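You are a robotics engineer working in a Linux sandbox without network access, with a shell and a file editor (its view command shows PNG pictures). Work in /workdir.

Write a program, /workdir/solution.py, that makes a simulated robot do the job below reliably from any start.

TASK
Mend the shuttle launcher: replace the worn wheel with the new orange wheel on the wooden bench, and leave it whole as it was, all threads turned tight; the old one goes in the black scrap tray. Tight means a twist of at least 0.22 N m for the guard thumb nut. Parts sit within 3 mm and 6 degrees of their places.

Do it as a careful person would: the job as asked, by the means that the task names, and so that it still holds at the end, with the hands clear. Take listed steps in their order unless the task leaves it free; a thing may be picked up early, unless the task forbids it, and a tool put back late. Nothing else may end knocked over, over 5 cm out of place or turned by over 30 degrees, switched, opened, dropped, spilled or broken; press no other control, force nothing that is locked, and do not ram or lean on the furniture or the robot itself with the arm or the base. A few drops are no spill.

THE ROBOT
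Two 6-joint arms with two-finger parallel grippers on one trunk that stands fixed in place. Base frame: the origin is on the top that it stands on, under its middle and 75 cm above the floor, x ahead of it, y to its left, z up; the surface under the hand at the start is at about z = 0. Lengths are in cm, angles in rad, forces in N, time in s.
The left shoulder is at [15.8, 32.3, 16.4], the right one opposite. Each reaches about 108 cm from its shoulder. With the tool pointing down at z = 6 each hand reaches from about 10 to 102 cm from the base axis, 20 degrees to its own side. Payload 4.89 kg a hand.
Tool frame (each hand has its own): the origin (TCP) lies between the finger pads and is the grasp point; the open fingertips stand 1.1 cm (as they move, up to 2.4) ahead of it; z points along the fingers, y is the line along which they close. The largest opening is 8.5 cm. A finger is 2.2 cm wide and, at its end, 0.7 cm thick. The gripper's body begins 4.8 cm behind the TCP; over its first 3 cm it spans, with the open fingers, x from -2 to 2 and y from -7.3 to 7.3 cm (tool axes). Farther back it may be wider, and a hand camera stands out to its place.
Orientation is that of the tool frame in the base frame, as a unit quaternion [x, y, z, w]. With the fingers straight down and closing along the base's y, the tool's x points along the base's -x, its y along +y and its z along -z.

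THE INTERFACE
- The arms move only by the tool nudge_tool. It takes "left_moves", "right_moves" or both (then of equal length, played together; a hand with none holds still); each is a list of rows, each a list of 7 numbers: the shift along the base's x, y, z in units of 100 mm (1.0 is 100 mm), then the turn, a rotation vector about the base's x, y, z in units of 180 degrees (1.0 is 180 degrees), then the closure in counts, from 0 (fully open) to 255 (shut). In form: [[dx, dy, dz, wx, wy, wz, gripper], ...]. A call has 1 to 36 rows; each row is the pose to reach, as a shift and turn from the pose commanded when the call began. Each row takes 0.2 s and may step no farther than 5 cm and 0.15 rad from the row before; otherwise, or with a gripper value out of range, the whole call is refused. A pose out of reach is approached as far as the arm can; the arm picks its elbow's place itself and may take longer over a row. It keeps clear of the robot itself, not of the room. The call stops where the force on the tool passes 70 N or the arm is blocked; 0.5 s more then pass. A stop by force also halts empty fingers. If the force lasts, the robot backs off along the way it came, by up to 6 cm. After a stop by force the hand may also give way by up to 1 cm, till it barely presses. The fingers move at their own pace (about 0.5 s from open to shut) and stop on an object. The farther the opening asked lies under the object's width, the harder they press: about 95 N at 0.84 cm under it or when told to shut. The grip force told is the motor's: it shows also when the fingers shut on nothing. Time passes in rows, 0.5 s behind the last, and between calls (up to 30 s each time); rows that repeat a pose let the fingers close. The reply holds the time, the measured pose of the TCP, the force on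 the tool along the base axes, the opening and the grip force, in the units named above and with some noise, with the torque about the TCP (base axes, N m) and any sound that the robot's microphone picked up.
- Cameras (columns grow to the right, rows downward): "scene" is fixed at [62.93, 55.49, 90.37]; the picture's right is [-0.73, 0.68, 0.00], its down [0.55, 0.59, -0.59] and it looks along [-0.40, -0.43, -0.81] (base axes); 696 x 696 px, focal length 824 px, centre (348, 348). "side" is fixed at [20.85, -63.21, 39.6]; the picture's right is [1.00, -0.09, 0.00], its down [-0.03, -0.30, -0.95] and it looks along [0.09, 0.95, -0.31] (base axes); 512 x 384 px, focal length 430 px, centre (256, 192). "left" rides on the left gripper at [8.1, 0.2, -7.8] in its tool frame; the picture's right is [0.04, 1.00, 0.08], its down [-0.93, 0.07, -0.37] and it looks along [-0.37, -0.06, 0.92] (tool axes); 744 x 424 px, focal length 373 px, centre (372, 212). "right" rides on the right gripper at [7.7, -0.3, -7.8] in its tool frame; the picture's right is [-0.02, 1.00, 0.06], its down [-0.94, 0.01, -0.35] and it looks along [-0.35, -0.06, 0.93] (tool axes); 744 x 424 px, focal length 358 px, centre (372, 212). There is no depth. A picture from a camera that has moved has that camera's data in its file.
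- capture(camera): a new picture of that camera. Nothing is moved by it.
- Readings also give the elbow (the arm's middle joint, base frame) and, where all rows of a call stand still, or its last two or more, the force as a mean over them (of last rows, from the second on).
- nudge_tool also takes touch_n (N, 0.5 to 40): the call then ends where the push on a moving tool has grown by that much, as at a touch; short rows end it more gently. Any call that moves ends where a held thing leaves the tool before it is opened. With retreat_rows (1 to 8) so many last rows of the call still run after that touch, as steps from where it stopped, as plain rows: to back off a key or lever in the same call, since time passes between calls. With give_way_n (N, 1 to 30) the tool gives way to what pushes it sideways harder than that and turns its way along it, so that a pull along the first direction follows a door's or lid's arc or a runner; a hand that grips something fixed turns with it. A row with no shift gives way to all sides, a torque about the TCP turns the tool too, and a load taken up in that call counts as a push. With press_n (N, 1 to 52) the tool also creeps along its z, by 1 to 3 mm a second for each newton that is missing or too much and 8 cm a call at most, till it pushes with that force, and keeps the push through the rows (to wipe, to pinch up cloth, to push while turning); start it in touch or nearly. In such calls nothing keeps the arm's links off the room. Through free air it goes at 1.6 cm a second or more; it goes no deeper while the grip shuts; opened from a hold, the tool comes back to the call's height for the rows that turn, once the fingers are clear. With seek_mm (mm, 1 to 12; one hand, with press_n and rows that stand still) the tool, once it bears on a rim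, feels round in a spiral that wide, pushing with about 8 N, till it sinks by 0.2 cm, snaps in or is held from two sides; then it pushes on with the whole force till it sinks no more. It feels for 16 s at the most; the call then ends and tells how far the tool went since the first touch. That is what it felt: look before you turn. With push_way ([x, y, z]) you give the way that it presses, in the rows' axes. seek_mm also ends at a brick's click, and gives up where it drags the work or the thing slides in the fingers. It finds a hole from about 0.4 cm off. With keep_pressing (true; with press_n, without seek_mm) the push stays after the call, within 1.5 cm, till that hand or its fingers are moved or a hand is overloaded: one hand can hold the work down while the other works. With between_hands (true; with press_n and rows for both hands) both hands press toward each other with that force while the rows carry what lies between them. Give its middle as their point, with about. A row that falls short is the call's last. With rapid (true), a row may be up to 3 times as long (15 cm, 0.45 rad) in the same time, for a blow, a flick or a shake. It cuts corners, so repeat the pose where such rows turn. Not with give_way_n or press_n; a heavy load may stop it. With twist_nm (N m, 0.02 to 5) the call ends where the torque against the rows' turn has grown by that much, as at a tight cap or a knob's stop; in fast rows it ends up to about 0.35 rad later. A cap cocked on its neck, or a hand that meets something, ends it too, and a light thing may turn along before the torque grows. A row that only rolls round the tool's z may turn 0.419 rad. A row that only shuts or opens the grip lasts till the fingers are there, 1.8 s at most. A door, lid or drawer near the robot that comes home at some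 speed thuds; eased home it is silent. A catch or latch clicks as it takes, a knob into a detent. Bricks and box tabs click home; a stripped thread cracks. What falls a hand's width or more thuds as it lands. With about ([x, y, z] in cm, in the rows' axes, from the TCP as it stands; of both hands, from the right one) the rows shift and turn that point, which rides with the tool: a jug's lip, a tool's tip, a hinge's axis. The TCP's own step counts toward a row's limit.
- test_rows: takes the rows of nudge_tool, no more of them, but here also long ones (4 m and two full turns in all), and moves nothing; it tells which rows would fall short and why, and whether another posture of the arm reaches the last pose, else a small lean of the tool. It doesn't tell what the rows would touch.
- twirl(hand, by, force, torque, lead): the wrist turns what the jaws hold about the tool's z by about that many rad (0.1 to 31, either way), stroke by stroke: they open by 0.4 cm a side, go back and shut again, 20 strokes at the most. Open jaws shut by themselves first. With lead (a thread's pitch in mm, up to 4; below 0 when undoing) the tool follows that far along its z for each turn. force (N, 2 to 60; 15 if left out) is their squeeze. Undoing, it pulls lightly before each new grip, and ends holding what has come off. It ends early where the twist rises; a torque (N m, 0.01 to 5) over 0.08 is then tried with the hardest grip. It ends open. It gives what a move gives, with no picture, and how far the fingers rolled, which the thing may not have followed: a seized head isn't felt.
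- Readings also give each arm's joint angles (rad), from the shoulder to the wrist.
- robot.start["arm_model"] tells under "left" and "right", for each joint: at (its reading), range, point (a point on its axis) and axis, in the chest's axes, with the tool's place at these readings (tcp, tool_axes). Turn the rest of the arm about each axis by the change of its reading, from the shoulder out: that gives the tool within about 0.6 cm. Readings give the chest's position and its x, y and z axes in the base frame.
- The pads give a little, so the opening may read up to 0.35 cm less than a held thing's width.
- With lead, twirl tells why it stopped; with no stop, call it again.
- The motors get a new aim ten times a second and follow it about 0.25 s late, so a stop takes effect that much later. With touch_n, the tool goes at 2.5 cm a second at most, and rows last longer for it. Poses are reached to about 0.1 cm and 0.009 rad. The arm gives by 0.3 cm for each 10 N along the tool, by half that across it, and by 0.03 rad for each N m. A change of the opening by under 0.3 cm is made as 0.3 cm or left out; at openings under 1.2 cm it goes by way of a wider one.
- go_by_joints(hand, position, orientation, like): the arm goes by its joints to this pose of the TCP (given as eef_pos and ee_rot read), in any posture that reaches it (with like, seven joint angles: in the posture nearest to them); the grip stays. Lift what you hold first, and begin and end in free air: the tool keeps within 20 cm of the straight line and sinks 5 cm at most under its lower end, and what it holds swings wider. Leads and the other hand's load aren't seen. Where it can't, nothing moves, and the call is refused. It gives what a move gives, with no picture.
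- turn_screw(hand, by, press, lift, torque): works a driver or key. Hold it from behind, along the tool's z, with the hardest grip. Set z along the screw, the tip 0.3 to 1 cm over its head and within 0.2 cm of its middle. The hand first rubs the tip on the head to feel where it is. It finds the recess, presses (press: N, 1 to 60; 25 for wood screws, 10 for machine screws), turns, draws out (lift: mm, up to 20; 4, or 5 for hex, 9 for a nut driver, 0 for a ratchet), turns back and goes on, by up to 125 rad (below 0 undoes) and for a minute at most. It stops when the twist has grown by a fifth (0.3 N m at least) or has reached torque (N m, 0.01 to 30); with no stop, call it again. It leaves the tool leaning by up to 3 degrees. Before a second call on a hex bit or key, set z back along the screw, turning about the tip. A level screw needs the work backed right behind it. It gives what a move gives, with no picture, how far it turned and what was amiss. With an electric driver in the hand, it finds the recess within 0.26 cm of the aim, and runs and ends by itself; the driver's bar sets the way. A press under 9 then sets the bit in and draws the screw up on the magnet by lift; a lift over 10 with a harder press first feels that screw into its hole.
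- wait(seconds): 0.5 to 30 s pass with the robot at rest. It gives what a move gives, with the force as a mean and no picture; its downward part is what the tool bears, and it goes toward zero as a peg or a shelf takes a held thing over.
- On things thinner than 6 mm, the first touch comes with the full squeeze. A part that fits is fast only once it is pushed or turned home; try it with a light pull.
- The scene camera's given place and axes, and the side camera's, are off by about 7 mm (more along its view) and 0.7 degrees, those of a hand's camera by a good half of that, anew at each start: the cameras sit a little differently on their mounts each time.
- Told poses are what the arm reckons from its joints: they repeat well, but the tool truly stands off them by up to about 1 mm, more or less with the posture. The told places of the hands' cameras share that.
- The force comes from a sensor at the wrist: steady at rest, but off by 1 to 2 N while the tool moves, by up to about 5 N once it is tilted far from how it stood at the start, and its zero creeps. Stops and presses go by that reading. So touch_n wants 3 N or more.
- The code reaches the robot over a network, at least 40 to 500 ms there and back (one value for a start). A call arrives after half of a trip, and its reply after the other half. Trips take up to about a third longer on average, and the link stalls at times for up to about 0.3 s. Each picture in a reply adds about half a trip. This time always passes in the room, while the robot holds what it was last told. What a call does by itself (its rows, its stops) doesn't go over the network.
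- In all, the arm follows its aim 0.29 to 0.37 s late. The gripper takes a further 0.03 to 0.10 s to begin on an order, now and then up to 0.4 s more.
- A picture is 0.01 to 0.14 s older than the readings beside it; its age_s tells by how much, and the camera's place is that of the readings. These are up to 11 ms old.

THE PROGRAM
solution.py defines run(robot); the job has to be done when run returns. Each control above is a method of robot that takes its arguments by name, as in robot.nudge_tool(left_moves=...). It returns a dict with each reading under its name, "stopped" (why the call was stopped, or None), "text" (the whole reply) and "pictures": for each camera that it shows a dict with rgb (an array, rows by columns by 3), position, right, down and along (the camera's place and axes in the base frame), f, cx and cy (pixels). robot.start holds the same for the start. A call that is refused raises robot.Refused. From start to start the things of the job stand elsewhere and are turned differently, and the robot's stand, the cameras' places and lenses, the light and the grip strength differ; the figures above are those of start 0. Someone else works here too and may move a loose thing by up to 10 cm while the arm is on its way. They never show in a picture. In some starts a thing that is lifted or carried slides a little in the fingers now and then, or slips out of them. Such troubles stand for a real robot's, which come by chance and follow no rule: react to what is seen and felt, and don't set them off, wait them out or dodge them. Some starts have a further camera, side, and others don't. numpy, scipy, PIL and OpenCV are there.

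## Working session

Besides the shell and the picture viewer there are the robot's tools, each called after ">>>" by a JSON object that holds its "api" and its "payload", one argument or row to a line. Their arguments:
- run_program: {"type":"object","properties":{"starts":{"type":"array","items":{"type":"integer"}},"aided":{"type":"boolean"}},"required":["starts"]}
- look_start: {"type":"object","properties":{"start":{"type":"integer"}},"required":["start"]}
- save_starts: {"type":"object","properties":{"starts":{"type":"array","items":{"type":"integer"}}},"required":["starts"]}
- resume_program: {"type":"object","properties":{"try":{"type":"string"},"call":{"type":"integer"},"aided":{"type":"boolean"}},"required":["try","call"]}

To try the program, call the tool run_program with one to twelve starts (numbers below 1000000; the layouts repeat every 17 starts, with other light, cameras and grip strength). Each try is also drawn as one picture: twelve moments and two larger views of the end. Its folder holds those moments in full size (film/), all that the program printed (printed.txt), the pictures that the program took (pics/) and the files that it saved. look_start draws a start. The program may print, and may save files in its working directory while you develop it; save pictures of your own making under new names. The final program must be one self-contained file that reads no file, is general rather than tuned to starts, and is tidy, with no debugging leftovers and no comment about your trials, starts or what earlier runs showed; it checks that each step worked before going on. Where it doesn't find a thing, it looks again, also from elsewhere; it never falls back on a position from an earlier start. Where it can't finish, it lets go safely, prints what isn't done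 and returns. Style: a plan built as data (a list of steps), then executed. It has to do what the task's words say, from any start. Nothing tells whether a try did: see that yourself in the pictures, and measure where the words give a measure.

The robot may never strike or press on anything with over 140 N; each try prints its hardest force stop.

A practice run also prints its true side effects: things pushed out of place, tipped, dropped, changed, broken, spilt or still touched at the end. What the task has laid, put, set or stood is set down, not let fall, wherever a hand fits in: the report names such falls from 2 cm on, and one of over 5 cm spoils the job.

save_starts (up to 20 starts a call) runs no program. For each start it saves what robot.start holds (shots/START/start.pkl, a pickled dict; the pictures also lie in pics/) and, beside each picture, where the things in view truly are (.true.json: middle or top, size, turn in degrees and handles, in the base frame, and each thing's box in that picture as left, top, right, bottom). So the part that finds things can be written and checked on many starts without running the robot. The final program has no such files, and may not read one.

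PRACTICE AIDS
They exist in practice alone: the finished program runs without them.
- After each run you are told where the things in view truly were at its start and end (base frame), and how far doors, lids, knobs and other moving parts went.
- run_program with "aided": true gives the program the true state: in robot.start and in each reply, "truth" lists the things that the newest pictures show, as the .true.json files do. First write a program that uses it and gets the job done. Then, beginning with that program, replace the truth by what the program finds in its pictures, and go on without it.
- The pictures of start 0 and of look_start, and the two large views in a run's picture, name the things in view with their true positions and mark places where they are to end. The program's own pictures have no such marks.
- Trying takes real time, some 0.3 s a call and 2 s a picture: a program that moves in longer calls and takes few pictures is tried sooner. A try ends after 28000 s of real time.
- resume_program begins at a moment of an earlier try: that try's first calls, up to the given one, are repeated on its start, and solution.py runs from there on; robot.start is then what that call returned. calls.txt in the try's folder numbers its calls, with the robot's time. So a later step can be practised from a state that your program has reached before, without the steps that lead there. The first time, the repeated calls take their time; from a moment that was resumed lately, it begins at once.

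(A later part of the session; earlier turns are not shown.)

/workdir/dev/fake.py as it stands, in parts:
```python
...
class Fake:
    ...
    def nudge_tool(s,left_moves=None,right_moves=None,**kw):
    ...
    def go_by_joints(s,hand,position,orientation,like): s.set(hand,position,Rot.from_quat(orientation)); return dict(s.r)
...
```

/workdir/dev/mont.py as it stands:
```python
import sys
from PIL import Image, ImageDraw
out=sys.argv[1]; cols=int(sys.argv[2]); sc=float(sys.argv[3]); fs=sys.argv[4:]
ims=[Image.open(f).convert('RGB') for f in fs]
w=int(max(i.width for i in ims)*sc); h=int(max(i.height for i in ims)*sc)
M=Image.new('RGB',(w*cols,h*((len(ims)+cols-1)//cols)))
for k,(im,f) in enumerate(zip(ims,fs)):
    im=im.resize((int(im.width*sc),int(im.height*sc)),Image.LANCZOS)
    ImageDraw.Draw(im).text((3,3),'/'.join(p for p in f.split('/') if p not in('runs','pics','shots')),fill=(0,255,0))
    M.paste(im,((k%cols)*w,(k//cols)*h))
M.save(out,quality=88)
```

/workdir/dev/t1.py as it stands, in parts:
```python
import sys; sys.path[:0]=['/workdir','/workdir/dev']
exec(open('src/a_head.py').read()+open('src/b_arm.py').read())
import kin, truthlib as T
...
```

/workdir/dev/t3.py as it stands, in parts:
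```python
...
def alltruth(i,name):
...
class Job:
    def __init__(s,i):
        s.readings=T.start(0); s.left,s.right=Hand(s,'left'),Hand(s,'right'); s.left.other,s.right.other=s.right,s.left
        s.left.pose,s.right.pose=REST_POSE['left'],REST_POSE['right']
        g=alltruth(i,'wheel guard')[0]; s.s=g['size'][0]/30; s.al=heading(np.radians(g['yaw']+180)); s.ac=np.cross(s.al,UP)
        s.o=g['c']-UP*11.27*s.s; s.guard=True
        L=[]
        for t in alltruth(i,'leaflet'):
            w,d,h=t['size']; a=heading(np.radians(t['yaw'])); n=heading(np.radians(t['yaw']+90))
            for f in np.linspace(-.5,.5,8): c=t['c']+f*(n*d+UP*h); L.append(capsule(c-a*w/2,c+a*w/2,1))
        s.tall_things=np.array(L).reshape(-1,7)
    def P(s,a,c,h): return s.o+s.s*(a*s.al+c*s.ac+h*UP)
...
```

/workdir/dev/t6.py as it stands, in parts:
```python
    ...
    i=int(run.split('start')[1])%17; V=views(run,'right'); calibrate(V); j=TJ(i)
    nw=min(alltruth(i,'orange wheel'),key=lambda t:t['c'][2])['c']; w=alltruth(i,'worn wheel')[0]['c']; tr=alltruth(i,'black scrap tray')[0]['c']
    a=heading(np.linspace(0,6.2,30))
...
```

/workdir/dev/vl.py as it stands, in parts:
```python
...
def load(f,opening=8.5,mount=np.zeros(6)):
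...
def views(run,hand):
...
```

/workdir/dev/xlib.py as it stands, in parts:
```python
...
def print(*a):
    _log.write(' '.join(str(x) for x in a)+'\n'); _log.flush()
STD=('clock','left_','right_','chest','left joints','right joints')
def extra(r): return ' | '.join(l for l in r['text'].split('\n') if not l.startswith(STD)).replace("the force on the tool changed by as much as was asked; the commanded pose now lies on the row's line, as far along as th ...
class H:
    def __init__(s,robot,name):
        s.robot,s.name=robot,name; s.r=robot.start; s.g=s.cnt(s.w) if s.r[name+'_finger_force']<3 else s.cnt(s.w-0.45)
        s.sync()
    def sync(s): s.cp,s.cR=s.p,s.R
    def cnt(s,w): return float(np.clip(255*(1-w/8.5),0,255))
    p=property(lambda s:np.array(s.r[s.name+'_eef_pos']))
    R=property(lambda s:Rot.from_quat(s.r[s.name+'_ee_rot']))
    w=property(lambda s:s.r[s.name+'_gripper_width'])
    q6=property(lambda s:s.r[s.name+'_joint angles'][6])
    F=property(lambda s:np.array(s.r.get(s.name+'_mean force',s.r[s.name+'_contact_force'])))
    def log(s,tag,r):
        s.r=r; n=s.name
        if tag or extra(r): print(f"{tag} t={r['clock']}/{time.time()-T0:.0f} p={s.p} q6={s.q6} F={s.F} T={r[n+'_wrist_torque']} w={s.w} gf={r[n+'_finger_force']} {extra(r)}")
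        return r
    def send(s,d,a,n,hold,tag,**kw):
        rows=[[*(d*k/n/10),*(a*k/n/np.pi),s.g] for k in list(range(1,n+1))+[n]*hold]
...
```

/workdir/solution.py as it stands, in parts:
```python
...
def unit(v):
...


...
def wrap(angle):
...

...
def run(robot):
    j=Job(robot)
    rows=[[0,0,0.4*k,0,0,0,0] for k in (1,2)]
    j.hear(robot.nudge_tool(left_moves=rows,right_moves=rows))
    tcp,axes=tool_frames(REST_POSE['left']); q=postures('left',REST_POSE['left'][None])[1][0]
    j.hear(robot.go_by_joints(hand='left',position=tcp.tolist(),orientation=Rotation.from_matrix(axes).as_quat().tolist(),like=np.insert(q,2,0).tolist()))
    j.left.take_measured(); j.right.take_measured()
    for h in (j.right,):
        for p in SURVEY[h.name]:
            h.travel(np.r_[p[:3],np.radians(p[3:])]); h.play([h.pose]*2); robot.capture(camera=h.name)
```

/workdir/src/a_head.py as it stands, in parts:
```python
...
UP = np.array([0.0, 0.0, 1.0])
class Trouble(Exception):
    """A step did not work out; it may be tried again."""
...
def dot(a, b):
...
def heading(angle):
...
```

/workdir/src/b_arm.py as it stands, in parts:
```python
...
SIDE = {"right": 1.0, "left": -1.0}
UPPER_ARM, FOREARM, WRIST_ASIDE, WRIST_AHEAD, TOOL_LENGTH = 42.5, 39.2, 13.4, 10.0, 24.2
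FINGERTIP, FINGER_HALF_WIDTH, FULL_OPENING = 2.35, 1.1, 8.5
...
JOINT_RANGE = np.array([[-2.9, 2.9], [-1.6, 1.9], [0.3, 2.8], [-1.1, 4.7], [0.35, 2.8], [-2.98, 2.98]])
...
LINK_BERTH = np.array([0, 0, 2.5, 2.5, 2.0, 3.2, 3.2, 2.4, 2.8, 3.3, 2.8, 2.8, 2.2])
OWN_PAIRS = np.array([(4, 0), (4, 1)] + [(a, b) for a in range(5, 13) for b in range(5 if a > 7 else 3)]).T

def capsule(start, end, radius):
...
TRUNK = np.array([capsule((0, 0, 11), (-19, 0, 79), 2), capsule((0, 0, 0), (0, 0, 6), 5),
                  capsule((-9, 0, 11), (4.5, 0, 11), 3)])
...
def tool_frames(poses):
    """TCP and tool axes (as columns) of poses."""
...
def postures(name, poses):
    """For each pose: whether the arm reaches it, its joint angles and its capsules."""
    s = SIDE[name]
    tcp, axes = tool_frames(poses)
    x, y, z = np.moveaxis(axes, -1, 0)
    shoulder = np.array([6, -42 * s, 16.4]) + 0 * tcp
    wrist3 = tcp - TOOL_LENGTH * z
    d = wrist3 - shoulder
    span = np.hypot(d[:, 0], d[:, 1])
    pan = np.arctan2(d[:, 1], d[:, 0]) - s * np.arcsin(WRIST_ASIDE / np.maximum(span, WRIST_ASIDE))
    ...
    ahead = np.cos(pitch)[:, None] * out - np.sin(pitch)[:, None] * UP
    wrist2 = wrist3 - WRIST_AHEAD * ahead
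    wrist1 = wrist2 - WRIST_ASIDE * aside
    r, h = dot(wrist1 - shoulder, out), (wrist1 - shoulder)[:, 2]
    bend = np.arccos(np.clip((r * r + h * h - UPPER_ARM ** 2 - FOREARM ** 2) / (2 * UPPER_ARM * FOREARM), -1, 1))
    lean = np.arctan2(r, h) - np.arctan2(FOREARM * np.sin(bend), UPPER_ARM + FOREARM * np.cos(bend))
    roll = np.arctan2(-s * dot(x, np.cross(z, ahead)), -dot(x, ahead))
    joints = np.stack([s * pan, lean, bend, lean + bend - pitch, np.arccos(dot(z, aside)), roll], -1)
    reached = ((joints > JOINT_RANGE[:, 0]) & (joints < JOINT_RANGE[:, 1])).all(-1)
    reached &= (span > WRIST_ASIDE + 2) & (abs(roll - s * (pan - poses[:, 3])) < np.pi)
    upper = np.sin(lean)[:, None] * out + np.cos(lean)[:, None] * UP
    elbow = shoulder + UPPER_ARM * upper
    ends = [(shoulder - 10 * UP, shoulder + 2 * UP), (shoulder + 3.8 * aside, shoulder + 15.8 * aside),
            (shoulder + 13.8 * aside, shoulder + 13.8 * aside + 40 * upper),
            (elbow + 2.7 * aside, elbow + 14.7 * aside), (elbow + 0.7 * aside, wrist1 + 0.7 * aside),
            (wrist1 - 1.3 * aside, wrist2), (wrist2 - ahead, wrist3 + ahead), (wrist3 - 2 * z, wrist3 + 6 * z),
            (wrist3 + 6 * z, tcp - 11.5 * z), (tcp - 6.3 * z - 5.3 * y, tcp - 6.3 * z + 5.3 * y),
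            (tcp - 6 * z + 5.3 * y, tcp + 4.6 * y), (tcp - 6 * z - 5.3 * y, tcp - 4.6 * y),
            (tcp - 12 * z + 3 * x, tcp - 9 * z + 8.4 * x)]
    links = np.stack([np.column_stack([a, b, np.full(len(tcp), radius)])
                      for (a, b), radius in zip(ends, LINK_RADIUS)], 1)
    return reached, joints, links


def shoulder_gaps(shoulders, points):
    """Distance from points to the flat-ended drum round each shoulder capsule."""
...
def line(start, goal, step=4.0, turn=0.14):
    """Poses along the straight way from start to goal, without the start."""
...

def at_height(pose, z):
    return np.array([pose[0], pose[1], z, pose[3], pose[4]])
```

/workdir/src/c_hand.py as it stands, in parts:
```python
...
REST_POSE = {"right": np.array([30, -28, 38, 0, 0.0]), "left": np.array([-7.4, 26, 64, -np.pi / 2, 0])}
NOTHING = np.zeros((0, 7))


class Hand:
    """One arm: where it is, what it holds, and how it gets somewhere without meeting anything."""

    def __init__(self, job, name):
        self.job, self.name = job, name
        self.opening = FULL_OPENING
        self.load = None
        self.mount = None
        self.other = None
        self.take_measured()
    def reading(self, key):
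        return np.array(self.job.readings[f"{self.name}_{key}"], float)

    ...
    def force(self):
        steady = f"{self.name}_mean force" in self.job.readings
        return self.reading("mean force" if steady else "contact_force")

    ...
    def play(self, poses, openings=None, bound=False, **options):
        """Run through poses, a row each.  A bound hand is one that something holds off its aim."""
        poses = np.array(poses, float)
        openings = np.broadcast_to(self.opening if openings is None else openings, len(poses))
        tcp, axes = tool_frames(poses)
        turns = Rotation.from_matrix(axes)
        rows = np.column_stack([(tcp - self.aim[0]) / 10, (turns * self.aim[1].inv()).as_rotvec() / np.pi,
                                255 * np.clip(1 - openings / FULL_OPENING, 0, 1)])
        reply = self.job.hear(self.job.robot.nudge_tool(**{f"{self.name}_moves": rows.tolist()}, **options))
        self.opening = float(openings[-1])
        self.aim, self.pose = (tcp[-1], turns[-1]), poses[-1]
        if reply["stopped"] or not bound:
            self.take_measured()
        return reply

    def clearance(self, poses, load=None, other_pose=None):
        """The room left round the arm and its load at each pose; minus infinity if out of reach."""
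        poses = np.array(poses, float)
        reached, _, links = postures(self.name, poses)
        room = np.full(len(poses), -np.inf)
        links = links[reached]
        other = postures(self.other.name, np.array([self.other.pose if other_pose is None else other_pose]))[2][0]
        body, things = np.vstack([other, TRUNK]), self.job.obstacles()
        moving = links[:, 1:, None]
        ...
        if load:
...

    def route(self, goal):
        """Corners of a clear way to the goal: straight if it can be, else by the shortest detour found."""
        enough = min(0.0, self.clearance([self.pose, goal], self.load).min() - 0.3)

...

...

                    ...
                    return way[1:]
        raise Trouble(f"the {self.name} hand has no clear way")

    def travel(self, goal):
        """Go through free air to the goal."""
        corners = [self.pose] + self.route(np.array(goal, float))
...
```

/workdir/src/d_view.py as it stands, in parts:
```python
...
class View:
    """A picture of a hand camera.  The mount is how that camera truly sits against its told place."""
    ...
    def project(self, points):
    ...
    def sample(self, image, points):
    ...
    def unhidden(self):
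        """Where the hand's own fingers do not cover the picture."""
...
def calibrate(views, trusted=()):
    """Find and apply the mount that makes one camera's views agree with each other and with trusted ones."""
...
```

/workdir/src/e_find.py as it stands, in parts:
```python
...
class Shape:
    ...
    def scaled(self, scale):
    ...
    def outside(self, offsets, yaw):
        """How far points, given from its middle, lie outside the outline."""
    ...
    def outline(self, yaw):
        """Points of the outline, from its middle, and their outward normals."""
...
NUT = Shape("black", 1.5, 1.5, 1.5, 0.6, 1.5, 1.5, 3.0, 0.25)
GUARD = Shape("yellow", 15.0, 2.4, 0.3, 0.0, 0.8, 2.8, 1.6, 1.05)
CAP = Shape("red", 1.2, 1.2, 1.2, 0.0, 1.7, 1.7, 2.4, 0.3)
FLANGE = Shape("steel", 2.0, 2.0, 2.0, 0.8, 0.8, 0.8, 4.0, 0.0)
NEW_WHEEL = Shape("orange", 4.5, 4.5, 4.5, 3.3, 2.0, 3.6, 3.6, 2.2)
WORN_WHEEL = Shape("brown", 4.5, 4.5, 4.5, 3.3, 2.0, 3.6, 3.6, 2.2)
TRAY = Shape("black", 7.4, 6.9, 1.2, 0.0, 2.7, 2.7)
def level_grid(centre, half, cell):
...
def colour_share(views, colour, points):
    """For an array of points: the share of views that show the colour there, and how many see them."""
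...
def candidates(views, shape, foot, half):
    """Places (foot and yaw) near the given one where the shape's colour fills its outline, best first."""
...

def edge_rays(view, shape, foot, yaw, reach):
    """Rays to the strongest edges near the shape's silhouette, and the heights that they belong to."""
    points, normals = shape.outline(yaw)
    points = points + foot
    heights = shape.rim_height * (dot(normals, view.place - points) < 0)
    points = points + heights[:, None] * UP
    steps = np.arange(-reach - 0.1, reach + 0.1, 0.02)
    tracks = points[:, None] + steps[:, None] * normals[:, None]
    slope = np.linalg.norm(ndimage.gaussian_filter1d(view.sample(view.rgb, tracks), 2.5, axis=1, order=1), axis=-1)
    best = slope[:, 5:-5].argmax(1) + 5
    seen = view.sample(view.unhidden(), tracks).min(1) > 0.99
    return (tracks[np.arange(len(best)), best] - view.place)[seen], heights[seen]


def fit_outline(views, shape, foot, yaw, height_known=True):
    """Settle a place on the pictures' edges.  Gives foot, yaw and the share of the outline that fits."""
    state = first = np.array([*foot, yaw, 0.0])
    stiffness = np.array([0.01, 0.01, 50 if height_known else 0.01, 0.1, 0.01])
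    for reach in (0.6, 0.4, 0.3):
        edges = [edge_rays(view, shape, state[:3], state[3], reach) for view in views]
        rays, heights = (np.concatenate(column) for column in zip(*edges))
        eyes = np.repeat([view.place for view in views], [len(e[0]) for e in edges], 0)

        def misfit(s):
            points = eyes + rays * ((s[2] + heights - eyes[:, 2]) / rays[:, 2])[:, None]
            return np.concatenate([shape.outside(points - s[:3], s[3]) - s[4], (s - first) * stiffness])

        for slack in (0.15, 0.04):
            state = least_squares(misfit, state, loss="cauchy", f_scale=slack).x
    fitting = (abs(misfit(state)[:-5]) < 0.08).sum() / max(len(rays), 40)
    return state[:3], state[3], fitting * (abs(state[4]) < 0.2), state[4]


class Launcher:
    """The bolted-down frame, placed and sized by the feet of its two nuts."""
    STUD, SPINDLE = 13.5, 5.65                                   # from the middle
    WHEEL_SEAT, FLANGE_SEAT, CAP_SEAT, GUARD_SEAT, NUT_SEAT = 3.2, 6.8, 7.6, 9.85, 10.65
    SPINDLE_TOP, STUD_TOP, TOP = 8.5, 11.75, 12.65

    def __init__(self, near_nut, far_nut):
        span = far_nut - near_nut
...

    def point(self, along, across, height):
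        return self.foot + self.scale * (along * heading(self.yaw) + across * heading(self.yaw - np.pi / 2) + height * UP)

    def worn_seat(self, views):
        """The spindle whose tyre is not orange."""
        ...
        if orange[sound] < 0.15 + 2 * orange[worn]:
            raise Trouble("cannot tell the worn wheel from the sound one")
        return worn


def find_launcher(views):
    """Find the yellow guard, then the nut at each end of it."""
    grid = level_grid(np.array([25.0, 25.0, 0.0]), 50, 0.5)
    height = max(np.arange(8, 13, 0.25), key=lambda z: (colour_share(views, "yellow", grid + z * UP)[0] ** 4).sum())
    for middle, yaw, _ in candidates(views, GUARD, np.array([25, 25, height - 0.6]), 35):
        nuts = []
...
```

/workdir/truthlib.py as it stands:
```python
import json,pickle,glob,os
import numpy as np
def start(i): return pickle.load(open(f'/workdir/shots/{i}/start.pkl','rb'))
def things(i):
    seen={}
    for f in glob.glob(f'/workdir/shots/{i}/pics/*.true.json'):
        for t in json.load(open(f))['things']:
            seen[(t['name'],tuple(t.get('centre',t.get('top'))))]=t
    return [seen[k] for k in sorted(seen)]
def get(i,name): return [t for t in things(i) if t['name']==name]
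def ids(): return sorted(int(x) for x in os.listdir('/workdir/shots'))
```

```bash
cd /workdir; cat > dev/t8.py <<'E'
from vl import *
from t3 import alltruth, Job as TJ
rows=[]
for run in ('runs/017_start131','runs/017_start133'):
    i=int(run.split('start')[1])%17; V=views(run,'right'); calibrate(V); j=TJ(i); o=[]
    for v in V[1:8]:
        f=j.P(13.5,0,10.65); c=v.project(f+.75*UP); k=180/(v.focal*6/np.linalg.norm(f-v.place))
        M=np.array([[k,0,90-k*c[0]],[0,k,90-k*c[1]]]); im=cv2.warpAffine(v.rgb,M,(180,180),flags=cv2.INTER_CUBIC)
        for h in (0,1.5):
            for p in v.project(f+j.s*(h*UP+1.5*heading(np.linspace(0,6.28,16)))): cv2.circle(im,tuple(np.round((p-c)*k+90).astype(int).tolist()),1,(0,255,0) if h else (255,0,0),-1)
        o.append(im)
    rows.append(np.hstack(o))
cv2.imwrite('v/b.png',np.vstack(rows)[...,::-1])
E
python3 dev/t8.py; python3 dev/mont.py v/c.png 3 0.565 runs/013_start0/pics/{242,245,266,278,297,299}_right.png; python3 -c "
from PIL import Image
a,b=Image.open('v/b.png'),Image.open('v/c.png'); m=Image.new('RGB',(1260,a.height+b.height)); m.paste(a,(0,0)); m.paste(b,(0,a.height)); m.save('v/a.jpg',quality=90)"
```

```text
(no output)
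```

View /workdir/v/a.jpg

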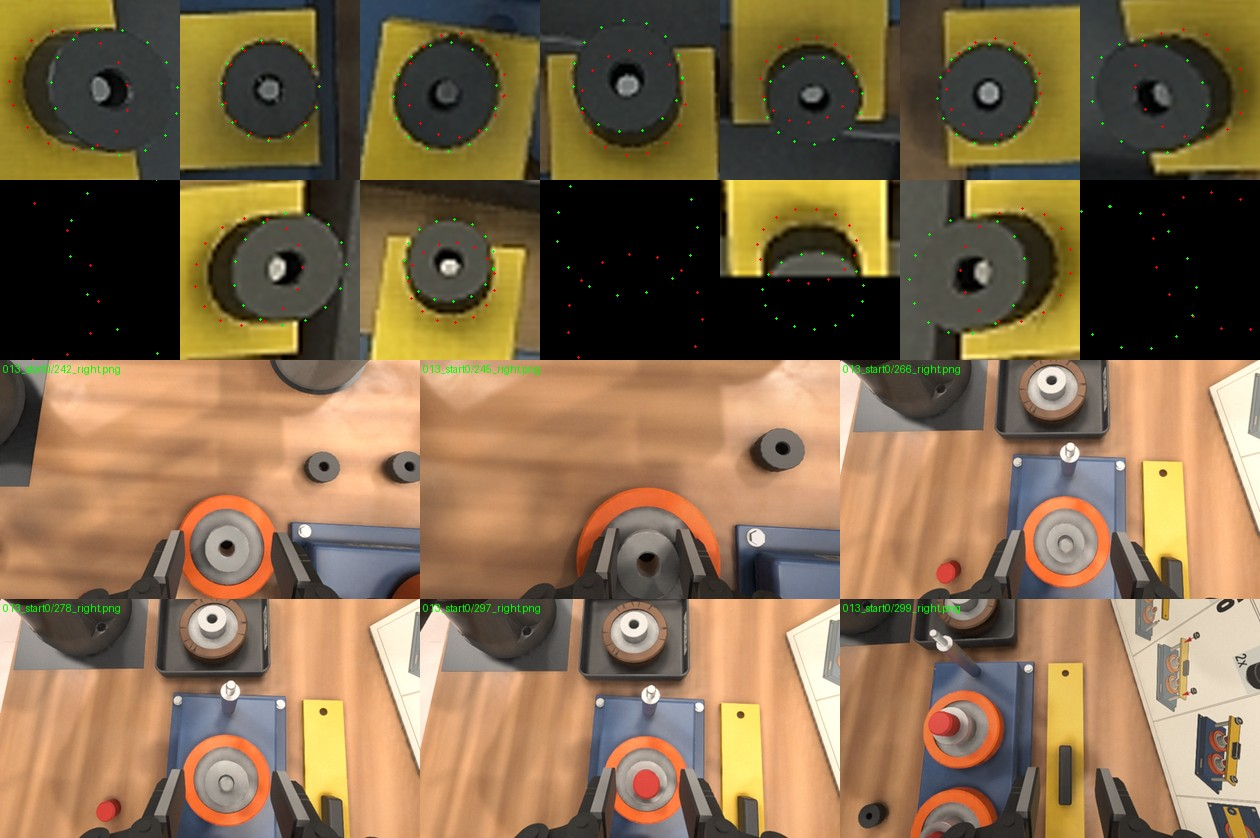

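```bash
cd /workdir; python3 - <<'E'
s=open('src/e_find.py').read()
a=s.index('def edge_rays'); b=s.index('class Launcher')
s=s[:a]+'''def edge_rays(view, shape, foot, yaw, reach):
    """Rays to the strongest edges near the shape's silhouette, and the heights that they belong to."""
    points, normals = shape.outline(yaw)
    points = points + foot
    heights = shape.rim_height * (dot(normals, view.place - points) < 0)
    steps = np.arange(-reach - 0.1, reach + 0.1, 0.02)
    tracks = (points + heights[:, None] * UP)[:, None] + steps[:, None] * normals[:, None]
    shades = view.sample(view.rgb, tracks)
    seen_slope, linear_slope = (np.linalg.norm(ndimage.gaussian_filter1d(a, 2.5, axis=1, order=1), axis=-1)
                                for a in (shades, shades ** GAM))
    rough = steps[(seen_slope * (abs(steps) < reach)).argmax(1)]
    best = (linear_slope * (abs(steps - rough[:, None]) < 0.13)).argmax(1)
    seen = view.sample(view.unhidden(), tracks).min(1) > 0.99
    return (tracks[np.arange(len(best)), best] - view.place)[seen], heights[seen]


@dataclass
class Fit:
    foot: np.ndarray
    yaw: float
    scale: float
    share: float        # of the outline that lies on edges
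    oversize: float


def fit_outline(views, shape, foot, yaw, known=True):
    """Settle a place on the pictures' edges; unless they are known, its height and scale too."""
    state = first = np.array([*foot, yaw, 1.0, 0.0])
    held = 50 if known else 0.01
    stiffness = np.array([0.01, 0.01, held, 0.1, 10 * held, 0.01])
    for reach in (0.6, 0.4, 0.3) if known else (1.5, 0.6, 0.4, 0.3):
        edges = [edge_rays(view, shape.scaled(state[4]), state[:3], state[3], reach) for view in views]
        rays, heights = (np.concatenate(column) for column in zip(*edges))
        eyes = np.repeat([view.place for view in views], [len(e[0]) for e in edges], 0)

        def misfit(s):
            points = eyes + rays * ((s[2] + heights - eyes[:, 2]) / rays[:, 2])[:, None]
            return np.concatenate([shape.scaled(s[4]).outside(points - s[:3], s[3]) - s[5], (s - first) * stiffness])

        for slack in (reach / 2, 0.04):
            state = least_squares(misfit, state, loss="cauchy", f_scale=slack).x
    share = (abs(misfit(state)[:len(rays)]) < 0.08).sum() / max(len(rays), 40)
    return Fit(state[:3], state[3], state[4], share, state[5])


'''+s[b:]
s=s.replace('''    """The bolted-down frame, placed and sized by the feet of its two nuts."""''','''    """The bolted-down frame.  Its yaw points from the right stud to the left one."""''')
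a=s.index('    def __init__(self, near_nut'); b=s.index('    def point(')
s=s[:a]+'''    def __init__(self, guard):
        self.scale, self.yaw = guard.scale, guard.yaw
        self.foot = guard.foot - self.scale * self.GUARD_SEAT * UP

'''+s[b:]
a=s.index('    for middle, yaw, _ in candidates(views, GUARD')
s=s[:a]+'''    for foot, yaw, _ in candidates(views, GUARD, np.array([25, 25, height - 0.6]), 35):
        guard = fit_outline(views, GUARD, foot, yaw, known=False)
        DBG.append((guard.share, guard.oversize))
        if guard.share > 0.4 and abs(guard.scale - 1) < 0.15:
            return Launcher(guard)
    raise Trouble("cannot find the launcher")


'''
s=s.replace('"""Find the yellow guard, then the nut at each end of it."""','"""Find the launcher by its yellow guard."""')
open('src/e_find.py','w').write(s)
E
cat > dev/t7.py <<'E'
import vl
from vl import *
from t3 import alltruth, Job as TJ
np.set_printoptions(precision=2)
for run in sorted(glob.glob('runs/01[67]*')):
    i=int(run.split('start')[1])%17; V=views(run,'right'); t=time.time(); calibrate(V); j=TJ(i); s=run[-3:]
    n=sorted([t['c'] for t in alltruth(i,'guard thumb nut')],key=lambda c:c[1])
    for vl.GAM in (1,2.2):
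        vl.DBG=[]; L=find_launcher(V)
        s+=f" | {L.point(-13.5,0,11.4)-n[0]} {(L.point(13.5,0,11.4)-n[-1])[:2]} {L.scale-j.s:.3f} {np.array(vl.DBG).ravel()}"
    print(s)
E
python3 dev/t7.py
```

```text
102 | [-0.02 -0.02 -0.03] [-0.03 -0.  ] 0.000 [ 0.95 -0.01] | [-0.02 -0.03 -0.  ] [-0.03 -0.01] 0.000 [ 0.94 -0.02]
107 | [ 0.03  0.01 -0.05] [-0.01 -0.03] 0.000 [ 0.9 -0. ] | [ 0.02  0.   -0.04] [-0.01 -0.05] -0.000 [ 0.9  -0.02]
113 | [ 0.09 -0.03 -0.14] [-0.02 -2.77] -0.100 [0.91 0.26] | [ 0.09 -0.08 -0.06] [-0.02 -2.85] -0.101 [0.9  0.22]
115 | [-0.09 -0.01 -0.06] [-0.06  0.02] 0.000 [0.94 0.01] | [-0.08 -0.03 -0.05] [-0.06  0.02] 0.001 [ 0.94 -0.02]
120 | [ 0.12 -0.04  0.02] [ 0.18 -0.04] -0.001 [0.96 0.01] | [ 0.12 -0.04  0.02] [ 0.18 -0.03] -0.000 [ 0.96 -0.01]
121 | [ 0.03 -0.02  0.04] [ 0.03 -0.07] -0.003 [0.97 0.01] | [ 0.03 -0.03  0.04] [ 0.03 -0.07] -0.003 [ 0.97 -0.01]
123 | [ 0.18  2.72 -0.01] [ 0.05 -0.44] -0.116 [0.9  0.26] | [ 0.22  3.61 -0.04] [ 0.04 -0.52] -0.152 [0.9  0.32]
125 | [ 0.08  0.17 -0.09] [-0.06 -2.79] -0.112 [0.86 0.26] | [ 0.08  0.15 -0.09] [-0.06 -2.63] -0.105 [0.84 0.23]
128 | [-0.04 -0.01 -0.02] [-0.14  0.04] -0.000 [ 0.94 -0.  ] | [-0.04 -0.01 -0.02] [-0.14  0.03] -0.000 [ 0.94 -0.02]
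131 | [ 0.01  0.04 -0.07] [ 0.19 -2.66] -0.102 [0.9  0.24] | [ 0.01  0.   -0.02] [ 0.16 -2.25] -0.086 [0.89 0.18]
133 | [-0.07  0.03 -0.02] [-0.13  0.87] 0.032 [ 0.95 -0.09] | [-0.07  0.02 -0.  ] [-0.17  1.33] 0.049 [ 0.95 -0.14]
134 | [ 0.01  0.14 -0.16] [-0.15 -2.43] -0.093 [0.94 0.25] | [ 0.01  0.06 -0.04] [0.02 0.1 ] 0.003 [ 0.96 -0.02]
135 | [-0.01 -0.1  -0.09] [ 0.02 -0.04] 0.001 [0.94 0.03] | [-0.01 -0.11 -0.08] [ 0.02 -0.03] 0.002 [ 0.94 -0.01]
```

```bash
cd /workdir; python3 - <<'E'
s=open('src/e_find.py').read()
s=s.replace("shades ** GAM","shades ** 2.2").replace("(0.6, 0.4, 0.3) if known else (1.5, 0.6, 0.4, 0.3)","(0.6, 0.4, 0.3)")
s=s.replace("""    held = 50 if known else 0.01
    stiffness = np.array([0.01, 0.01, held, 0.1, 10 * held, 0.01])
""","""    stiffness = np.array([0.02, 0.02, 50, 0.1, 500, 0.02] if known else [0.02, 0.02, 0.02, 0.1, 0.1, 50])
""")
s=s.replace("""        guard = fit_outline(views, GUARD, foot, yaw, known=False)
""","""        guard = fit_outline(views, GUARD, foot, yaw, known=False)
        along = np.arange(-20, 20, 0.1)[:, None] * heading(guard.yaw)
        margins = [guard.foot + along + side * heading(guard.yaw + np.pi / 2) + GUARD.rim_height * UP for side in (-1.9, 1.9)]
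        plate = along[colour_share(views, "yellow", np.array(margins))[0].mean(0) > 0.5]
        if len(plate) < 200:
            continue
        scale = np.linalg.norm(plate[-1] - plate[0]) / (2 * GUARD.half_length)
        guard = fit_outline(views, GUARD.scaled(scale), guard.foot + (plate[0] + plate[-1]) / 2, guard.yaw, known=False)
        guard.scale *= scale
""")
open('src/e_find.py','w').write(s)
E
sed -i 's/for vl.GAM in (1,2.2)/for vl.GAM in (2.2,)/' dev/t7.py; python3 dev/t7.py
```

```text
102 | [-0.02 -0.03 -0.  ] [-0.03 -0.01] 0.000 [ 0.94 -0.02]
107 | [ 0.02  0.   -0.04] [-0.01 -0.05] -0.000 [ 0.9  -0.02]
113 | [ 0.09 -0.11 -0.01] [ 0.1  -0.12] 0.001 [ 0.9  -0.03]
115 | [-0.08 -0.02 -0.05] [-0.06  0.02] 0.000 [ 0.94 -0.02]
120 | [ 0.12 -0.03  0.01] [ 0.18 -0.03] -0.000 [ 0.96 -0.01]
121 | [ 0.03 -0.02  0.04] [ 0.03 -0.07] -0.004 [ 0.97 -0.01]
123 | [ 0.05 -0.07 -0.  ] [ 0.07 -0.19] -0.003 [ 0.95 -0.02]
125 | [0.08 0.06 0.  ] [0.04 0.07] -0.002 [ 0.86 -0.02]
128 | [-0.04 -0.01 -0.02] [-0.14  0.03] -0.000 [ 0.94 -0.02]
131 | [ 0.01 -0.06  0.03] [-0.  0.] 0.001 [ 0.92 -0.03]
133 | [-0.07  0.05 -0.05] [-0.05  0.06] 0.001 [ 0.97 -0.03]
134 | [ 0.01  0.06 -0.05] [0.02 0.1 ] 0.003 [ 0.96 -0.02]
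135 | [-0.01 -0.11 -0.08] [ 0.02 -0.03] 0.001 [ 0.94 -0.01]
```

```bash
cd /workdir; python3 - <<'E'
s=open('src/e_find.py').read()
s=s.replace("        DBG.append((guard.share, guard.oversize))\n","")
s=s.replace('''    def worn_seat(self''','''    def capsules(self, with_guard):
        solids = [((-11, 0, 0.5), (11, 0, 0.5), 4.7)]
        solids += [((a, 0, 3), (a, 0, 10.8), 1.2) for a in (-self.STUD, self.STUD)]
        solids += [((a, 0, 3), (a, 0, 7.8), 1.7) for a in (-self.SPINDLE, self.SPINDLE)]
        if with_guard:
            solids += [((-14, c, 10), (14, c, 10), 1.0) for c in (-1.6, 1.6)] + [((-2.5, 0, 11.8), (2.5, 0, 11.8), 1.0)]
        return np.array([capsule(self.point(*a), self.point(*b), self.scale * radius) for a, b, radius in solids])

    def high_points(self, with_guard):
        """Corners that stand high enough to meet a shoulder."""
        corners = [(a, -1.5, self.NUT_SEAT + NUT.height) for a in (-self.STUD, self.STUD)]
        if with_guard:
            corners += [(a, -GUARD.half_width, self.NUT_SEAT) for a in range(-15, 16)]
            corners += [(a, -GUARD.grip_width / 2, self.TOP) for a in range(-3, 4)]
        return np.array([self.point(*corner) for corner in corners])

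    def worn_seat(self''')
s+='''class Bench:
    """Where the bench is bare, and the leaflets that lean on it."""
    HALF, CELL, CLUTTER_HEIGHT = 65, 0.5, 5.5

    def __init__(self, views, height):
        self.height = height
        self.grid = level_grid(np.array([25.0, 20.0, height]), self.HALF, self.CELL)
        wood, seen = colour_share(views, "wood", self.grid)
        bare = (wood > 0.3) & (seen > 0.9)
        self.room = ndimage.distance_transform_edt(bare) * self.CELL
        paper = ~bare & (colour_share(views, "paper", self.grid)[0] > 0.3) & (self.grid[..., 0] > 25)
        paper = ndimage.binary_opening(ndimage.binary_closing(paper, np.ones((7, 7))), np.ones((13, 13)))
        front = paper.argmax(0)
        self.leaflets = [NOTHING]
        for k in range(4, len(front) - 4, 5):
            if front[k] and bare[front[k] - 8:front[k], k].any() and abs(front[k + 2] - front[k - 2]) < 4:
                foot = self.grid[front[k], k]
                self.leaflets += [capsule(foot, foot + 19 * heading(lean) + 28 * UP, 1.0) for lean in (-0.35, 0.35)]
        self.leaflets = np.vstack(self.leaflets)

    def room_at(self, points):
        cells = np.round((points - self.grid[0, 0])[..., :2] / self.CELL).astype(int).clip(0, len(self.grid) - 1)
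        return self.room[cells[..., 0], cells[..., 1]]

    def gaps(self, points):
        """Distance from points to the bench and to whatever stands on it."""
        above = points[..., 2] - self.height
        return np.minimum(above, np.hypot(self.room_at(points), np.maximum(above - self.CLUTTER_HEIGHT, 0)))


'''
open('src/e_find.py','w').write(s)
s=open('src/b_arm.py').read()
s=s.replace('''"""For each pose: whether the arm reaches it, its joint angles and its capsules."""''','''"""For each pose: how far the joints stay inside their range, their angles, and the arm's capsules."""''')
s=s.replace('''    reached = ((joints > JOINT_RANGE[:, 0]) & (joints < JOINT_RANGE[:, 1])).all(-1)
    reached &= (span > WRIST_ASIDE + 2) & (abs(roll - s * (pan - poses[:, 3])) < np.pi)
''','''    leeway = np.minimum(joints - JOINT_RANGE[:, 0], JOINT_RANGE[:, 1] - joints).min(-1)
    leeway[(span < WRIST_ASIDE + 2) | (abs(roll - s * (pan - poses[:, 3])) > np.pi)] = -1
''').replace("return reached, joints, links","return leeway, joints, links")
s=s.replace('''def at_height(pose, z):
    return np.array([pose[0], pose[1], z, pose[3], pose[4]])
''','''def changed(poses, z=None, yaw=None):
    poses = np.array(poses, float)
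    if z is not None:
        poses[..., 2] = z
    if yaw is not None:
        poses[..., 3] = yaw
    return poses


def poses_at(places, yaws, tilt):
    places, yaws = np.broadcast_arrays(places, np.asarray(yaws)[..., None])
    return np.concatenate([places, yaws[..., :1], np.full_like(yaws[..., :1], tilt)], -1)
''')
s=s.replace("TRUNK = ","NOTHING = np.zeros((0, 7))\nTRUNK = ")
open('src/b_arm.py','w').write(s)
E
git init -q . 2>/dev/null; printf 'runs\nshots\nv\npics\nstart0\n__pycache__\n' > .gitignore
rm src/c_hand.py
cat > src/f_hand.py <<'E'
# ---------------------------------------------------------------- moving a hand

MOST_ROWS = 36
REST_POSE = {"right": np.array([32, -14, 36, 0, 0.0]), "left": np.array([-7.4, 26, 64, -np.pi / 2, 0])}
ALL_YAWS = np.radians(np.arange(-300.0, 301, 5))
CAMERA_PLACE = np.array([7.9, 0, -7.8])     # in the tool's frame, roughly: it serves for aiming only


class Hand:
    """One arm: where it is, what it holds, and how it gets somewhere without meeting anything."""

    def __init__(self, job, name):
        self.job, self.name = job, name
        self.opening = FULL_OPENING
        self.load = None
        self.mount = None
        self.other = None
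        self.take_measured()

    def reading(self, key):
        return np.array(self.job.readings[f"{self.name}_{key}"], float)

    @property
    def force(self):
        steady = f"{self.name}_mean force" in self.job.readings
        return self.reading("mean force" if steady else "contact_force")

    @property
    def measured(self):
        axes, joints = Rotation.from_quat(self.reading("ee_rot")).as_matrix(), self.reading("joint angles")
        near = SIDE[self.name] * (joints[0] - joints[-1])
        pose = np.array([0, 0, 0, near + wrap(np.arctan2(-axes[0, 1], axes[1, 1]) - near), np.arcsin(axes[2, 0])])
        pose[:3] = self.reading("eef_pos") - tool_frames(pose)[0]
        return pose

    def take_measured(self):
        """Take the measured pose for the commanded one, from which rows count."""
        self.aim = self.reading("eef_pos"), Rotation.from_quat(self.reading("ee_rot"))
        self.pose = self.measured

    def play(self, poses, openings=None, bound=False, **options):
        """Run through poses, a row each.  A bound hand is one that something may hold off its aim."""
        poses = np.array(poses, float)
        openings = np.broadcast_to(self.opening if openings is None else openings, len(poses))
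        for batch in np.array_split(np.arange(len(poses)), -(-len(poses) // MOST_ROWS)):
            tcp, axes = tool_frames(poses[batch])
            turns = Rotation.from_matrix(axes)
            rows = np.column_stack([(tcp - self.aim[0]) / 10, (turns * self.aim[1].inv()).as_rotvec() / np.pi,
                                    255 * np.clip(1 - openings[batch] / FULL_OPENING, 0, 1)])
            reply = self.job.hear(self.job.robot.nudge_tool(**{f"{self.name}_moves": rows.tolist()}, **options))
            self.aim, self.pose, self.opening = (tcp[-1], turns[-1]), poses[batch[-1]], openings[batch[-1]]
            short = "out of reach" in reply["text"]
            if reply["stopped"] or short or not bound:
                self.take_measured()
            self.check_load()
            if short or (reply["stopped"] and not options):
                raise Trouble(f"the {self.name} hand fell short ({reply['stopped'] or 'out of reach'})")
            if reply["stopped"]:
                break
        return reply

    def check_load(self):
        if self.load and self.reading("gripper_width") < self.load.shape.grip_width - 0.8:
            part, self.load = self.load, None
            part.foot = np.array([*self.pose[:2], self.job.bench.height])
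            raise Trouble(f"the {part.name} slipped out of the fingers")

    def clearance(self, poses, load=None):
        """The room left round the arm and its load at each pose, with the other arm at rest."""
        poses = np.array(poses, float)
        leeway, _, links = postures(self.name, poses)
        reached = leeway > -0.05
        room = np.full(len(poses), -np.inf)
        links = links[reached]
        body = np.vstack([postures(self.other.name, REST_POSE[self.other.name][None])[2][0], TRUNK])
        least = [8 * leeway[reached],
                 (gaps(links[:, OWN_PAIRS[0]], links[:, OWN_PAIRS[1]]) - LINK_BERTH[OWN_PAIRS[0]]).min(1),
                 (gaps(links[:, 1:, None], body).min(2) - LINK_BERTH[1:]).min(1)]
        bench, launcher = self.job.bench, self.job.launcher
        if bench:
            bulky = links[:, BULKY_LINKS]
            things = np.vstack([launcher.capsules(self.job.guard_on), bench.leaflets])
            least += [gaps(bulky[:, :, None], things).min((1, 2)) - 0.8,
                      4 * (shoulder_gaps(links[:, 1], launcher.high_points(self.job.guard_on)).min(1) - 0.4)]
            least += [(bench.gaps(ends) - bulky[..., 6]).min(1) - 0.5 for ends in (bulky[..., :3], bulky[..., 3:6])]
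        if load:
            swept = load.capsules(poses[reached])[:, None]
            least += [gaps(swept, near).min(1) - 1.0 for near in (np.vstack([body, bench.leaflets]), links[:, :3])]
        room[reached] = np.min(least, 0)
        return room

    def route(self, goal):
        """Corners of a clear way to the goal: straight if it can be, else by the shortest detour found."""
        enough = np.clip(self.clearance([self.pose, goal], self.load).min() - 0.3, -2, 0)

        def clear(a, b):
            return self.clearance(line(a, b, 2.0, 0.1), self.load).min() >= enough

        if clear(self.pose, goal):
            return [goal]
        chance = np.random.default_rng(0)
        floor = min(self.pose[2], goal[2])
        for corners, tries in ((1, 300), (2, 1500)):
            shares = np.sort(chance.random((tries, corners, 1)), 1)
            spread = chance.random((tries, 1, 1)) * [18, 18, 15, 1.5, 0.5]
            vias = self.pose + shares * (goal - self.pose) + spread * chance.normal(size=(tries, corners, 5))
            vias[..., 2] = floor + abs(vias[..., 2] - floor)
            vias[..., 4] = np.clip(vias[..., 4], -0.9, 0.9)
            vias = vias[self.clearance(vias.reshape(-1, 5), self.load).reshape(tries, corners).min(1) > 0.5]
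            ways = [np.array([self.pose, *via, goal]) for via in vias]
            for way in sorted(ways, key=lambda way: effort(np.diff(way, axis=0)).sum()):
                if all(map(clear, way, way[1:])):
                    return list(way[1:])
        raise Trouble(f"the {self.name} hand has no clear way")

    def travel(self, goal, opening=None):
        """Go through free air to the goal."""
        corners = [self.pose] + self.route(np.array(goal, float))
        self.play(np.vstack([line(a, b) for a, b in zip(corners, corners[1:])] + [goal]), opening)

    def settle(self, pose):
        """Go straight to a pose near by, and take out what error remains."""
        self.play(line(self.pose, pose, 2.5))
        for _ in range(3):
            if effort((self.pose - pose) * [1, 1, 0.3, 1.5, 0.1]) > 0.04:
                self.play([pose])

    def feel_down(self, pose, beyond):
        """Sink slowly to a little beyond the pose, or till something is touched.  Gives the height left."""
        self.play(line(changed(pose, z=self.pose[2]), changed(pose, z=pose[2] - beyond), 0.2), touch_n=4)
        return self.pose[2] - pose[2]

    def rise(self):
        """Go straight up to the height at which hands travel."""
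        if self.job.bench and self.pose[2] < self.job.travel_height - 0.3:
            self.play(line(self.pose, changed(self.pose, z=self.job.travel_height), 2.0))

    def grip(self, part):
        self.play([self.pose], 0.0, bound=True)
        if abs(self.reading("gripper_width") - part.shape.grip_width + 0.05) > 0.3:
            raise Trouble(f"the fingers did not close on the {part.name}")

    def release(self):
        self.load = None
        self.play([self.pose], self.reading("gripper_width") + 1.4)

    def capture(self):
        picture = self.job.robot.capture(camera=self.name)["pictures"][self.name]
        return View(picture, self.reading("eef_pos"), Rotation.from_quat(self.reading("ee_rot")).as_matrix(),
                    self.reading("gripper_width"), np.zeros(6) if self.mount is None else self.mount)

    def viewpoints(self, eye, tilts):
        """The clear poses that put the camera at the eye."""
        poses = np.vstack([poses_at(eye, ALL_YAWS[::3], tilt) for tilt in np.radians(tilts)])
        tcp, axes = tool_frames(poses)
        poses[:, :3] += eye - tcp - axes @ CAMERA_PLACE
        poses[:, 2] = np.maximum(poses[:, 2], self.job.travel_height)
        return poses[self.clearance(poses) > 1]

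    def look_at(self, target, distance):
        """Take a picture from as nearly straight above the target as the arm gets; None if it can't."""
        inward = unit((np.array([35, -35 * SIDE[self.name], 0]) - target) * [1, 1, 0])
        for slant in (0, 0.15, 0.3):
            poses = self.viewpoints(target + distance * (UP + slant * inward), (15, 30))
            if len(poses):
                self.travel(poses[effort(poses - self.pose).argmin()], FULL_OPENING)
                return self.capture()
        return None


E
python3 - <<'E'
s=open('/workdir/src/b_arm.py').read()
s=s.replace("OWN_PAIRS =","BULKY_LINKS = [2, 3, 4, 5, 6, 7, 8, 9, 12]\nOWN_PAIRS =")
s=s.replace('''def changed(''','''def effort(steps):
    """The size of a change of pose, its turns counted as lengths."""
    return np.linalg.norm(steps * np.array([1, 1, 1, 12, 20]), axis=-1)


def changed(''')
open('/workdir/src/b_arm.py','w').write(s)
E
cat > src/g_job.py <<'E'
# ---------------------------------------------------------------- the job

SURVEY_POSES = [(32, -8, 34, 0, 10), (24, 8, 22, 0, 35), (28, 27, 34, 0, 15), (28, 34, 34, -80, 35), (26, 8, 28, -90, 25),
                (26, 0, 34, 180, 15), (26, 22, 34, 180, 30), (24, 14, 22, 130, 0), (28, 18, 34, 90, 5)]
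GRIP_TILTS = np.radians([0, 10, 20, 30, 40, -15, -30])
NUT_TILTS = np.radians([0, 10, 15, 20, 30, 40, 45, -10, -20, -30, -35])
LEAD = 0.125 / (2 * np.pi)      # of the studs' thread, in cm for each rad
THREAD_LENGTH = 0.8
TIGHT_TORQUE = 0.38             # N m; well above what the task asks
ATTEMPTS = 5


@dataclass(eq=False)
class Part:
    name: str
    shape: Shape
    foot: np.ndarray            # where it was last seen or left
    yaw: float
    seat: np.ndarray = None     # where its foot belongs in the launcher
    pin_top: float = 0.0        # the height of the stud or spindle that it goes over

    @property
    def is_seated(self):
        return self.seat is not None and np.linalg.norm(self.foot - self.seat) < 1

    def capsules(self, poses):
        shape = self.shape
        middle = poses[:, :3] + UP * (shape.rim_height / 2 - shape.grip_height)
        reach = (shape.half_length - shape.half_width) * heading(poses[:, 3])
        return np.column_stack([middle - reach, middle + reach, np.full(len(poses), shape.half_width)])


class Job:
    def __init__(self, robot):
        self.robot, self.readings, self.sounds = robot, robot.start, []
        self.launcher = self.bench = self.travel_height = self.guard_place = None
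        self.views, self.parts = [], {}
        self.right, self.left = self.hands = Hand(self, "right"), Hand(self, "left")
        self.right.other, self.left.other = self.left, self.right

    def hear(self, reply):
        self.readings = reply
        self.sounds += [text for text in reply["text"].splitlines() if "heard" in text]
        return reply

    @property
    def guard_on(self):
        return self.parts["guard"].is_seated

    # ---- looking

    def bring_in(self, hand):
        """Send the other hand to rest, and make sure that this one's camera is calibrated."""
        if effort(hand.other.pose - REST_POSE[hand.other.name]) > 2:
            hand.other.travel(REST_POSE[hand.other.name])
        if hand.mount is None:
            views = []
            for share, along, across, height, tilt in ((0.2, 12, 12, 42, 30), (0.4, 0, 14, 42, 15), (0.5, 14, 4, 32, 35),
                                                       (0.7, 2, 8, 34, 10), (0.9, 8, 16, 44, 25)):
                poses = hand.viewpoints(self.launcher.point(along, across, height), [tilt])
                if len(poses):
                    hand.travel(poses[int(share * len(poses))], FULL_OPENING)
                    views.append(hand.capture())
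            hand.mount = calibrate(views, self.views)

    def sightings(self, view, part, near, half):
        """Places in the view that look like the part and are no other known thing, nearest first."""
        def is_other(foot):
            if any(other is not part and not other.is_seated and other.shape.outside(foot - other.foot, other.yaw) < 0
                   and other.shape.colour in ("black", "steel") and other.shape.is_round for other in self.parts.values()):
                return True
            return part.shape.half_length < 3 and not part.is_seated and any(
                score > 0.5 and np.linalg.norm(old - foot) < 1 for old, _, score in candidates(self.views, part.shape, foot, 1))

        found = [(foot, yaw) for foot, yaw, _ in candidates([view], part.shape, near, half) if not is_other(foot)]
        return sorted(found, key=lambda place: np.linalg.norm(place[0] - part.foot))

    def check_place(self, hand, part, near):
        """Look straight down at a place; if the part is there, note exactly where."""
        shape = part.shape
        view = hand.look_at(near + shape.rim_height * UP, 16 + 1.4 * shape.half_length)
        for foot, yaw in self.sightings(view, part, near, 3)[:2] if view else []:
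            if np.linalg.norm(foot - near) > 4:
                continue
            if shape is TRAY:
                part.foot, part.yaw = foot, yaw
                return True
            fit = fit_outline([view], shape, foot, yaw)
            if fit.share > 0.5 and abs(fit.oversize) < 0.1 + 0.015 * shape.half_width:
                part.foot, part.yaw = fit.foot, fit.yaw
                return True
        return False

    def locate(self, hand, part):
        """Find the part: where it was left, or else anywhere round there."""
        self.bring_in(hand)
        if self.check_place(hand, part, part.foot):
            return
        last = np.array([*part.foot[:2], self.bench.height])
        for seeker in (hand, hand.other):
            self.bring_in(seeker)
            for shift in ((0, 0), (10, -18), (-12, -18), (-12, 0), (-12, 18), (10, 18), (0, -40), (0, 40)):
                near = last + [*shift, 0]
                view = seeker.look_at(near, 42)
                for foot, _ in self.sightings(view, part, near, 24)[:3] if view else []:
                    if self.check_place(seeker, part, foot):
                        return
        raise Trouble(f"cannot find the {part.name}")

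    # ---- choosing grips and places

    def room_on_bench(self, points, part):
        room = self.bench.room_at(points)
        for other in [*self.parts.values(), self.guard_place]:
            if other and other.name != part.name and not other.is_seated:
                room = np.minimum(room, other.shape.outside(points - other.foot, other.yaw))
        return room

    def ease(self, hand, part, poses):
        """The room that the arm has on its way down to each pose."""
        heights = np.linspace(poses[0, 2], max(self.travel_height, poses[0, 2]), 4)
        return np.min([hand.clearance(changed(poses, z=z), part) for z in heights], 0)

    def best_grip(self, hand, part, foot, yaw, tilt):
        """The handiest pose that holds the part at a place, with its merit; (None, -inf) if there is none."""
        yaws = ALL_YAWS[::2] if part.shape.is_round else yaw + np.pi * np.arange(-2, 3)
        poses = poses_at(foot + part.shape.grip_height * UP, yaws, tilt)
        ease = self.ease(hand, part, poses)
        merit = np.where(ease > 0, np.minimum(ease, 2.5) - 0.1 * abs(yaws - hand.pose[3]), -np.inf)
        for side in (-1, 1):
            finger = foot + side * (part.shape.grip_width / 2 + 1) * heading(yaws + np.pi / 2)
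            merit += np.clip(self.room_on_bench(finger, part), 0, 1.5) * (part.shape.half_length < 3)
        return (poses[merit.argmax()], merit.max()) if ease.max() > 0 else (None, -np.inf)

    def choose_grip(self, part, *places):
        """The hand and its poses, all of one tilt, that hold the part where it is and at the further places."""
        choices = []
        for hand, tilt in itertools.product(self.hands, GRIP_TILTS):
            poses, merits = zip(*(self.best_grip(hand, part, *place, tilt) for place in [(part.foot, part.yaw), *places]))
            choices.append((sum(merits) - 2 * abs(tilt) - (tilt < 0) - 6 * (hand is self.left), hand, poses))
        merit, hand, poses = max(choices, key=lambda choice: choice[0])
        if merit == -np.inf:
            raise Trouble(f"no hand reaches the {part.name}")
        return hand, *poses

    def free_place(self, hand, part, tilt):
        """A pose that sets the part on bare bench, near to where it belongs."""
        shape = part.shape
        feet = self.bench.grid[::3, ::3].reshape(-1, 3)
        feet = feet[self.bench.room_at(feet) > shape.half_width]
        yaws = [0.0] if shape.is_round else self.launcher.yaw + np.radians(np.arange(-90, 90, 10))
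        spine = np.linspace(-1, 1, 15)[:, None, None] * (shape.half_length - shape.half_width)
        options = []
        for yaw in yaws:
            margin = self.room_on_bench(feet + spine * heading(yaw), part).min(0) - max(shape.half_width + 1.5, 4.5)
            cost = np.linalg.norm(feet - part.seat, axis=1) - 4 * np.minimum(margin, 3)
            cost += 0 if shape.is_round else 10 * abs(yaw - self.launcher.yaw)
            options += [(c, foot, yaw) for c, foot in zip(cost[margin > 0], feet[margin > 0])]
        options.sort(key=lambda option: option[0])
        for least in (1.5, 0):
            refused = []
            for _, foot, yaw in options:
                if all(np.linalg.norm(foot - other) + 10 * abs(yaw - turn) > 4 for other, turn in refused):
                    pose, _ = self.best_grip(hand, part, foot, yaw, tilt)
                    if pose is not None and self.ease(hand, part, pose[None])[0] > least:
                        return pose
                    refused.append((foot, yaw))
        raise Trouble(f"no free place for the {part.name}")

    def choose_strokes(self, nut):
        """The hand that turns this nut fastest, its pose in mid-stroke, and half a stroke's angle."""
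        choices = []
        for hand, tilt in itertools.product(self.hands, NUT_TILTS):
            poses = poses_at(nut.seat + nut.shape.grip_height * UP, ALL_YAWS, tilt)
            clear = np.min([hand.clearance(poses + [0, 0, lift, 0, 0]) for lift in (0, 1.8)], 0) > 0
            for (run,) in ndimage.find_objects(ndimage.label(clear)[0]):
                middle, angle = poses[run].mean(0), np.ptp(ALL_YAWS[run])
                if angle > 0.4 and self.ease(hand, nut, middle[None])[0] > 0:
                    seconds_a_rad = (2.8 if tilt else 1.0) + 3.5 / angle
                    choices.append((seconds_a_rad + 0.5 * abs(tilt) + 0.5 * (hand is self.left), hand, middle, angle / 2))
        for _, hand, middle, half in sorted(choices, key=lambda choice: choice[0]):
            if nut.is_seated or self.best_grip(hand, nut, nut.foot, 0.0, middle[4])[0] is not None:
                return hand, middle, half
        raise Trouble(f"no hand can turn the {nut.name}")

    # ---- handling

    def reach_round(self, hand, part, pose):
        """Bring the open fingers down round the part."""
        shape = part.shape
        self.bring_in(hand)
        hand.travel(changed(pose, z=self.travel_height), shape.grip_width + 1.6)
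        hand.settle(changed(pose, z=part.foot[2] + shape.height + 0.5))
        flush = shape.grip_height == 0 and not part.is_seated
        if hand.feel_down(pose, 0.8 if flush else 0) > 0.4:
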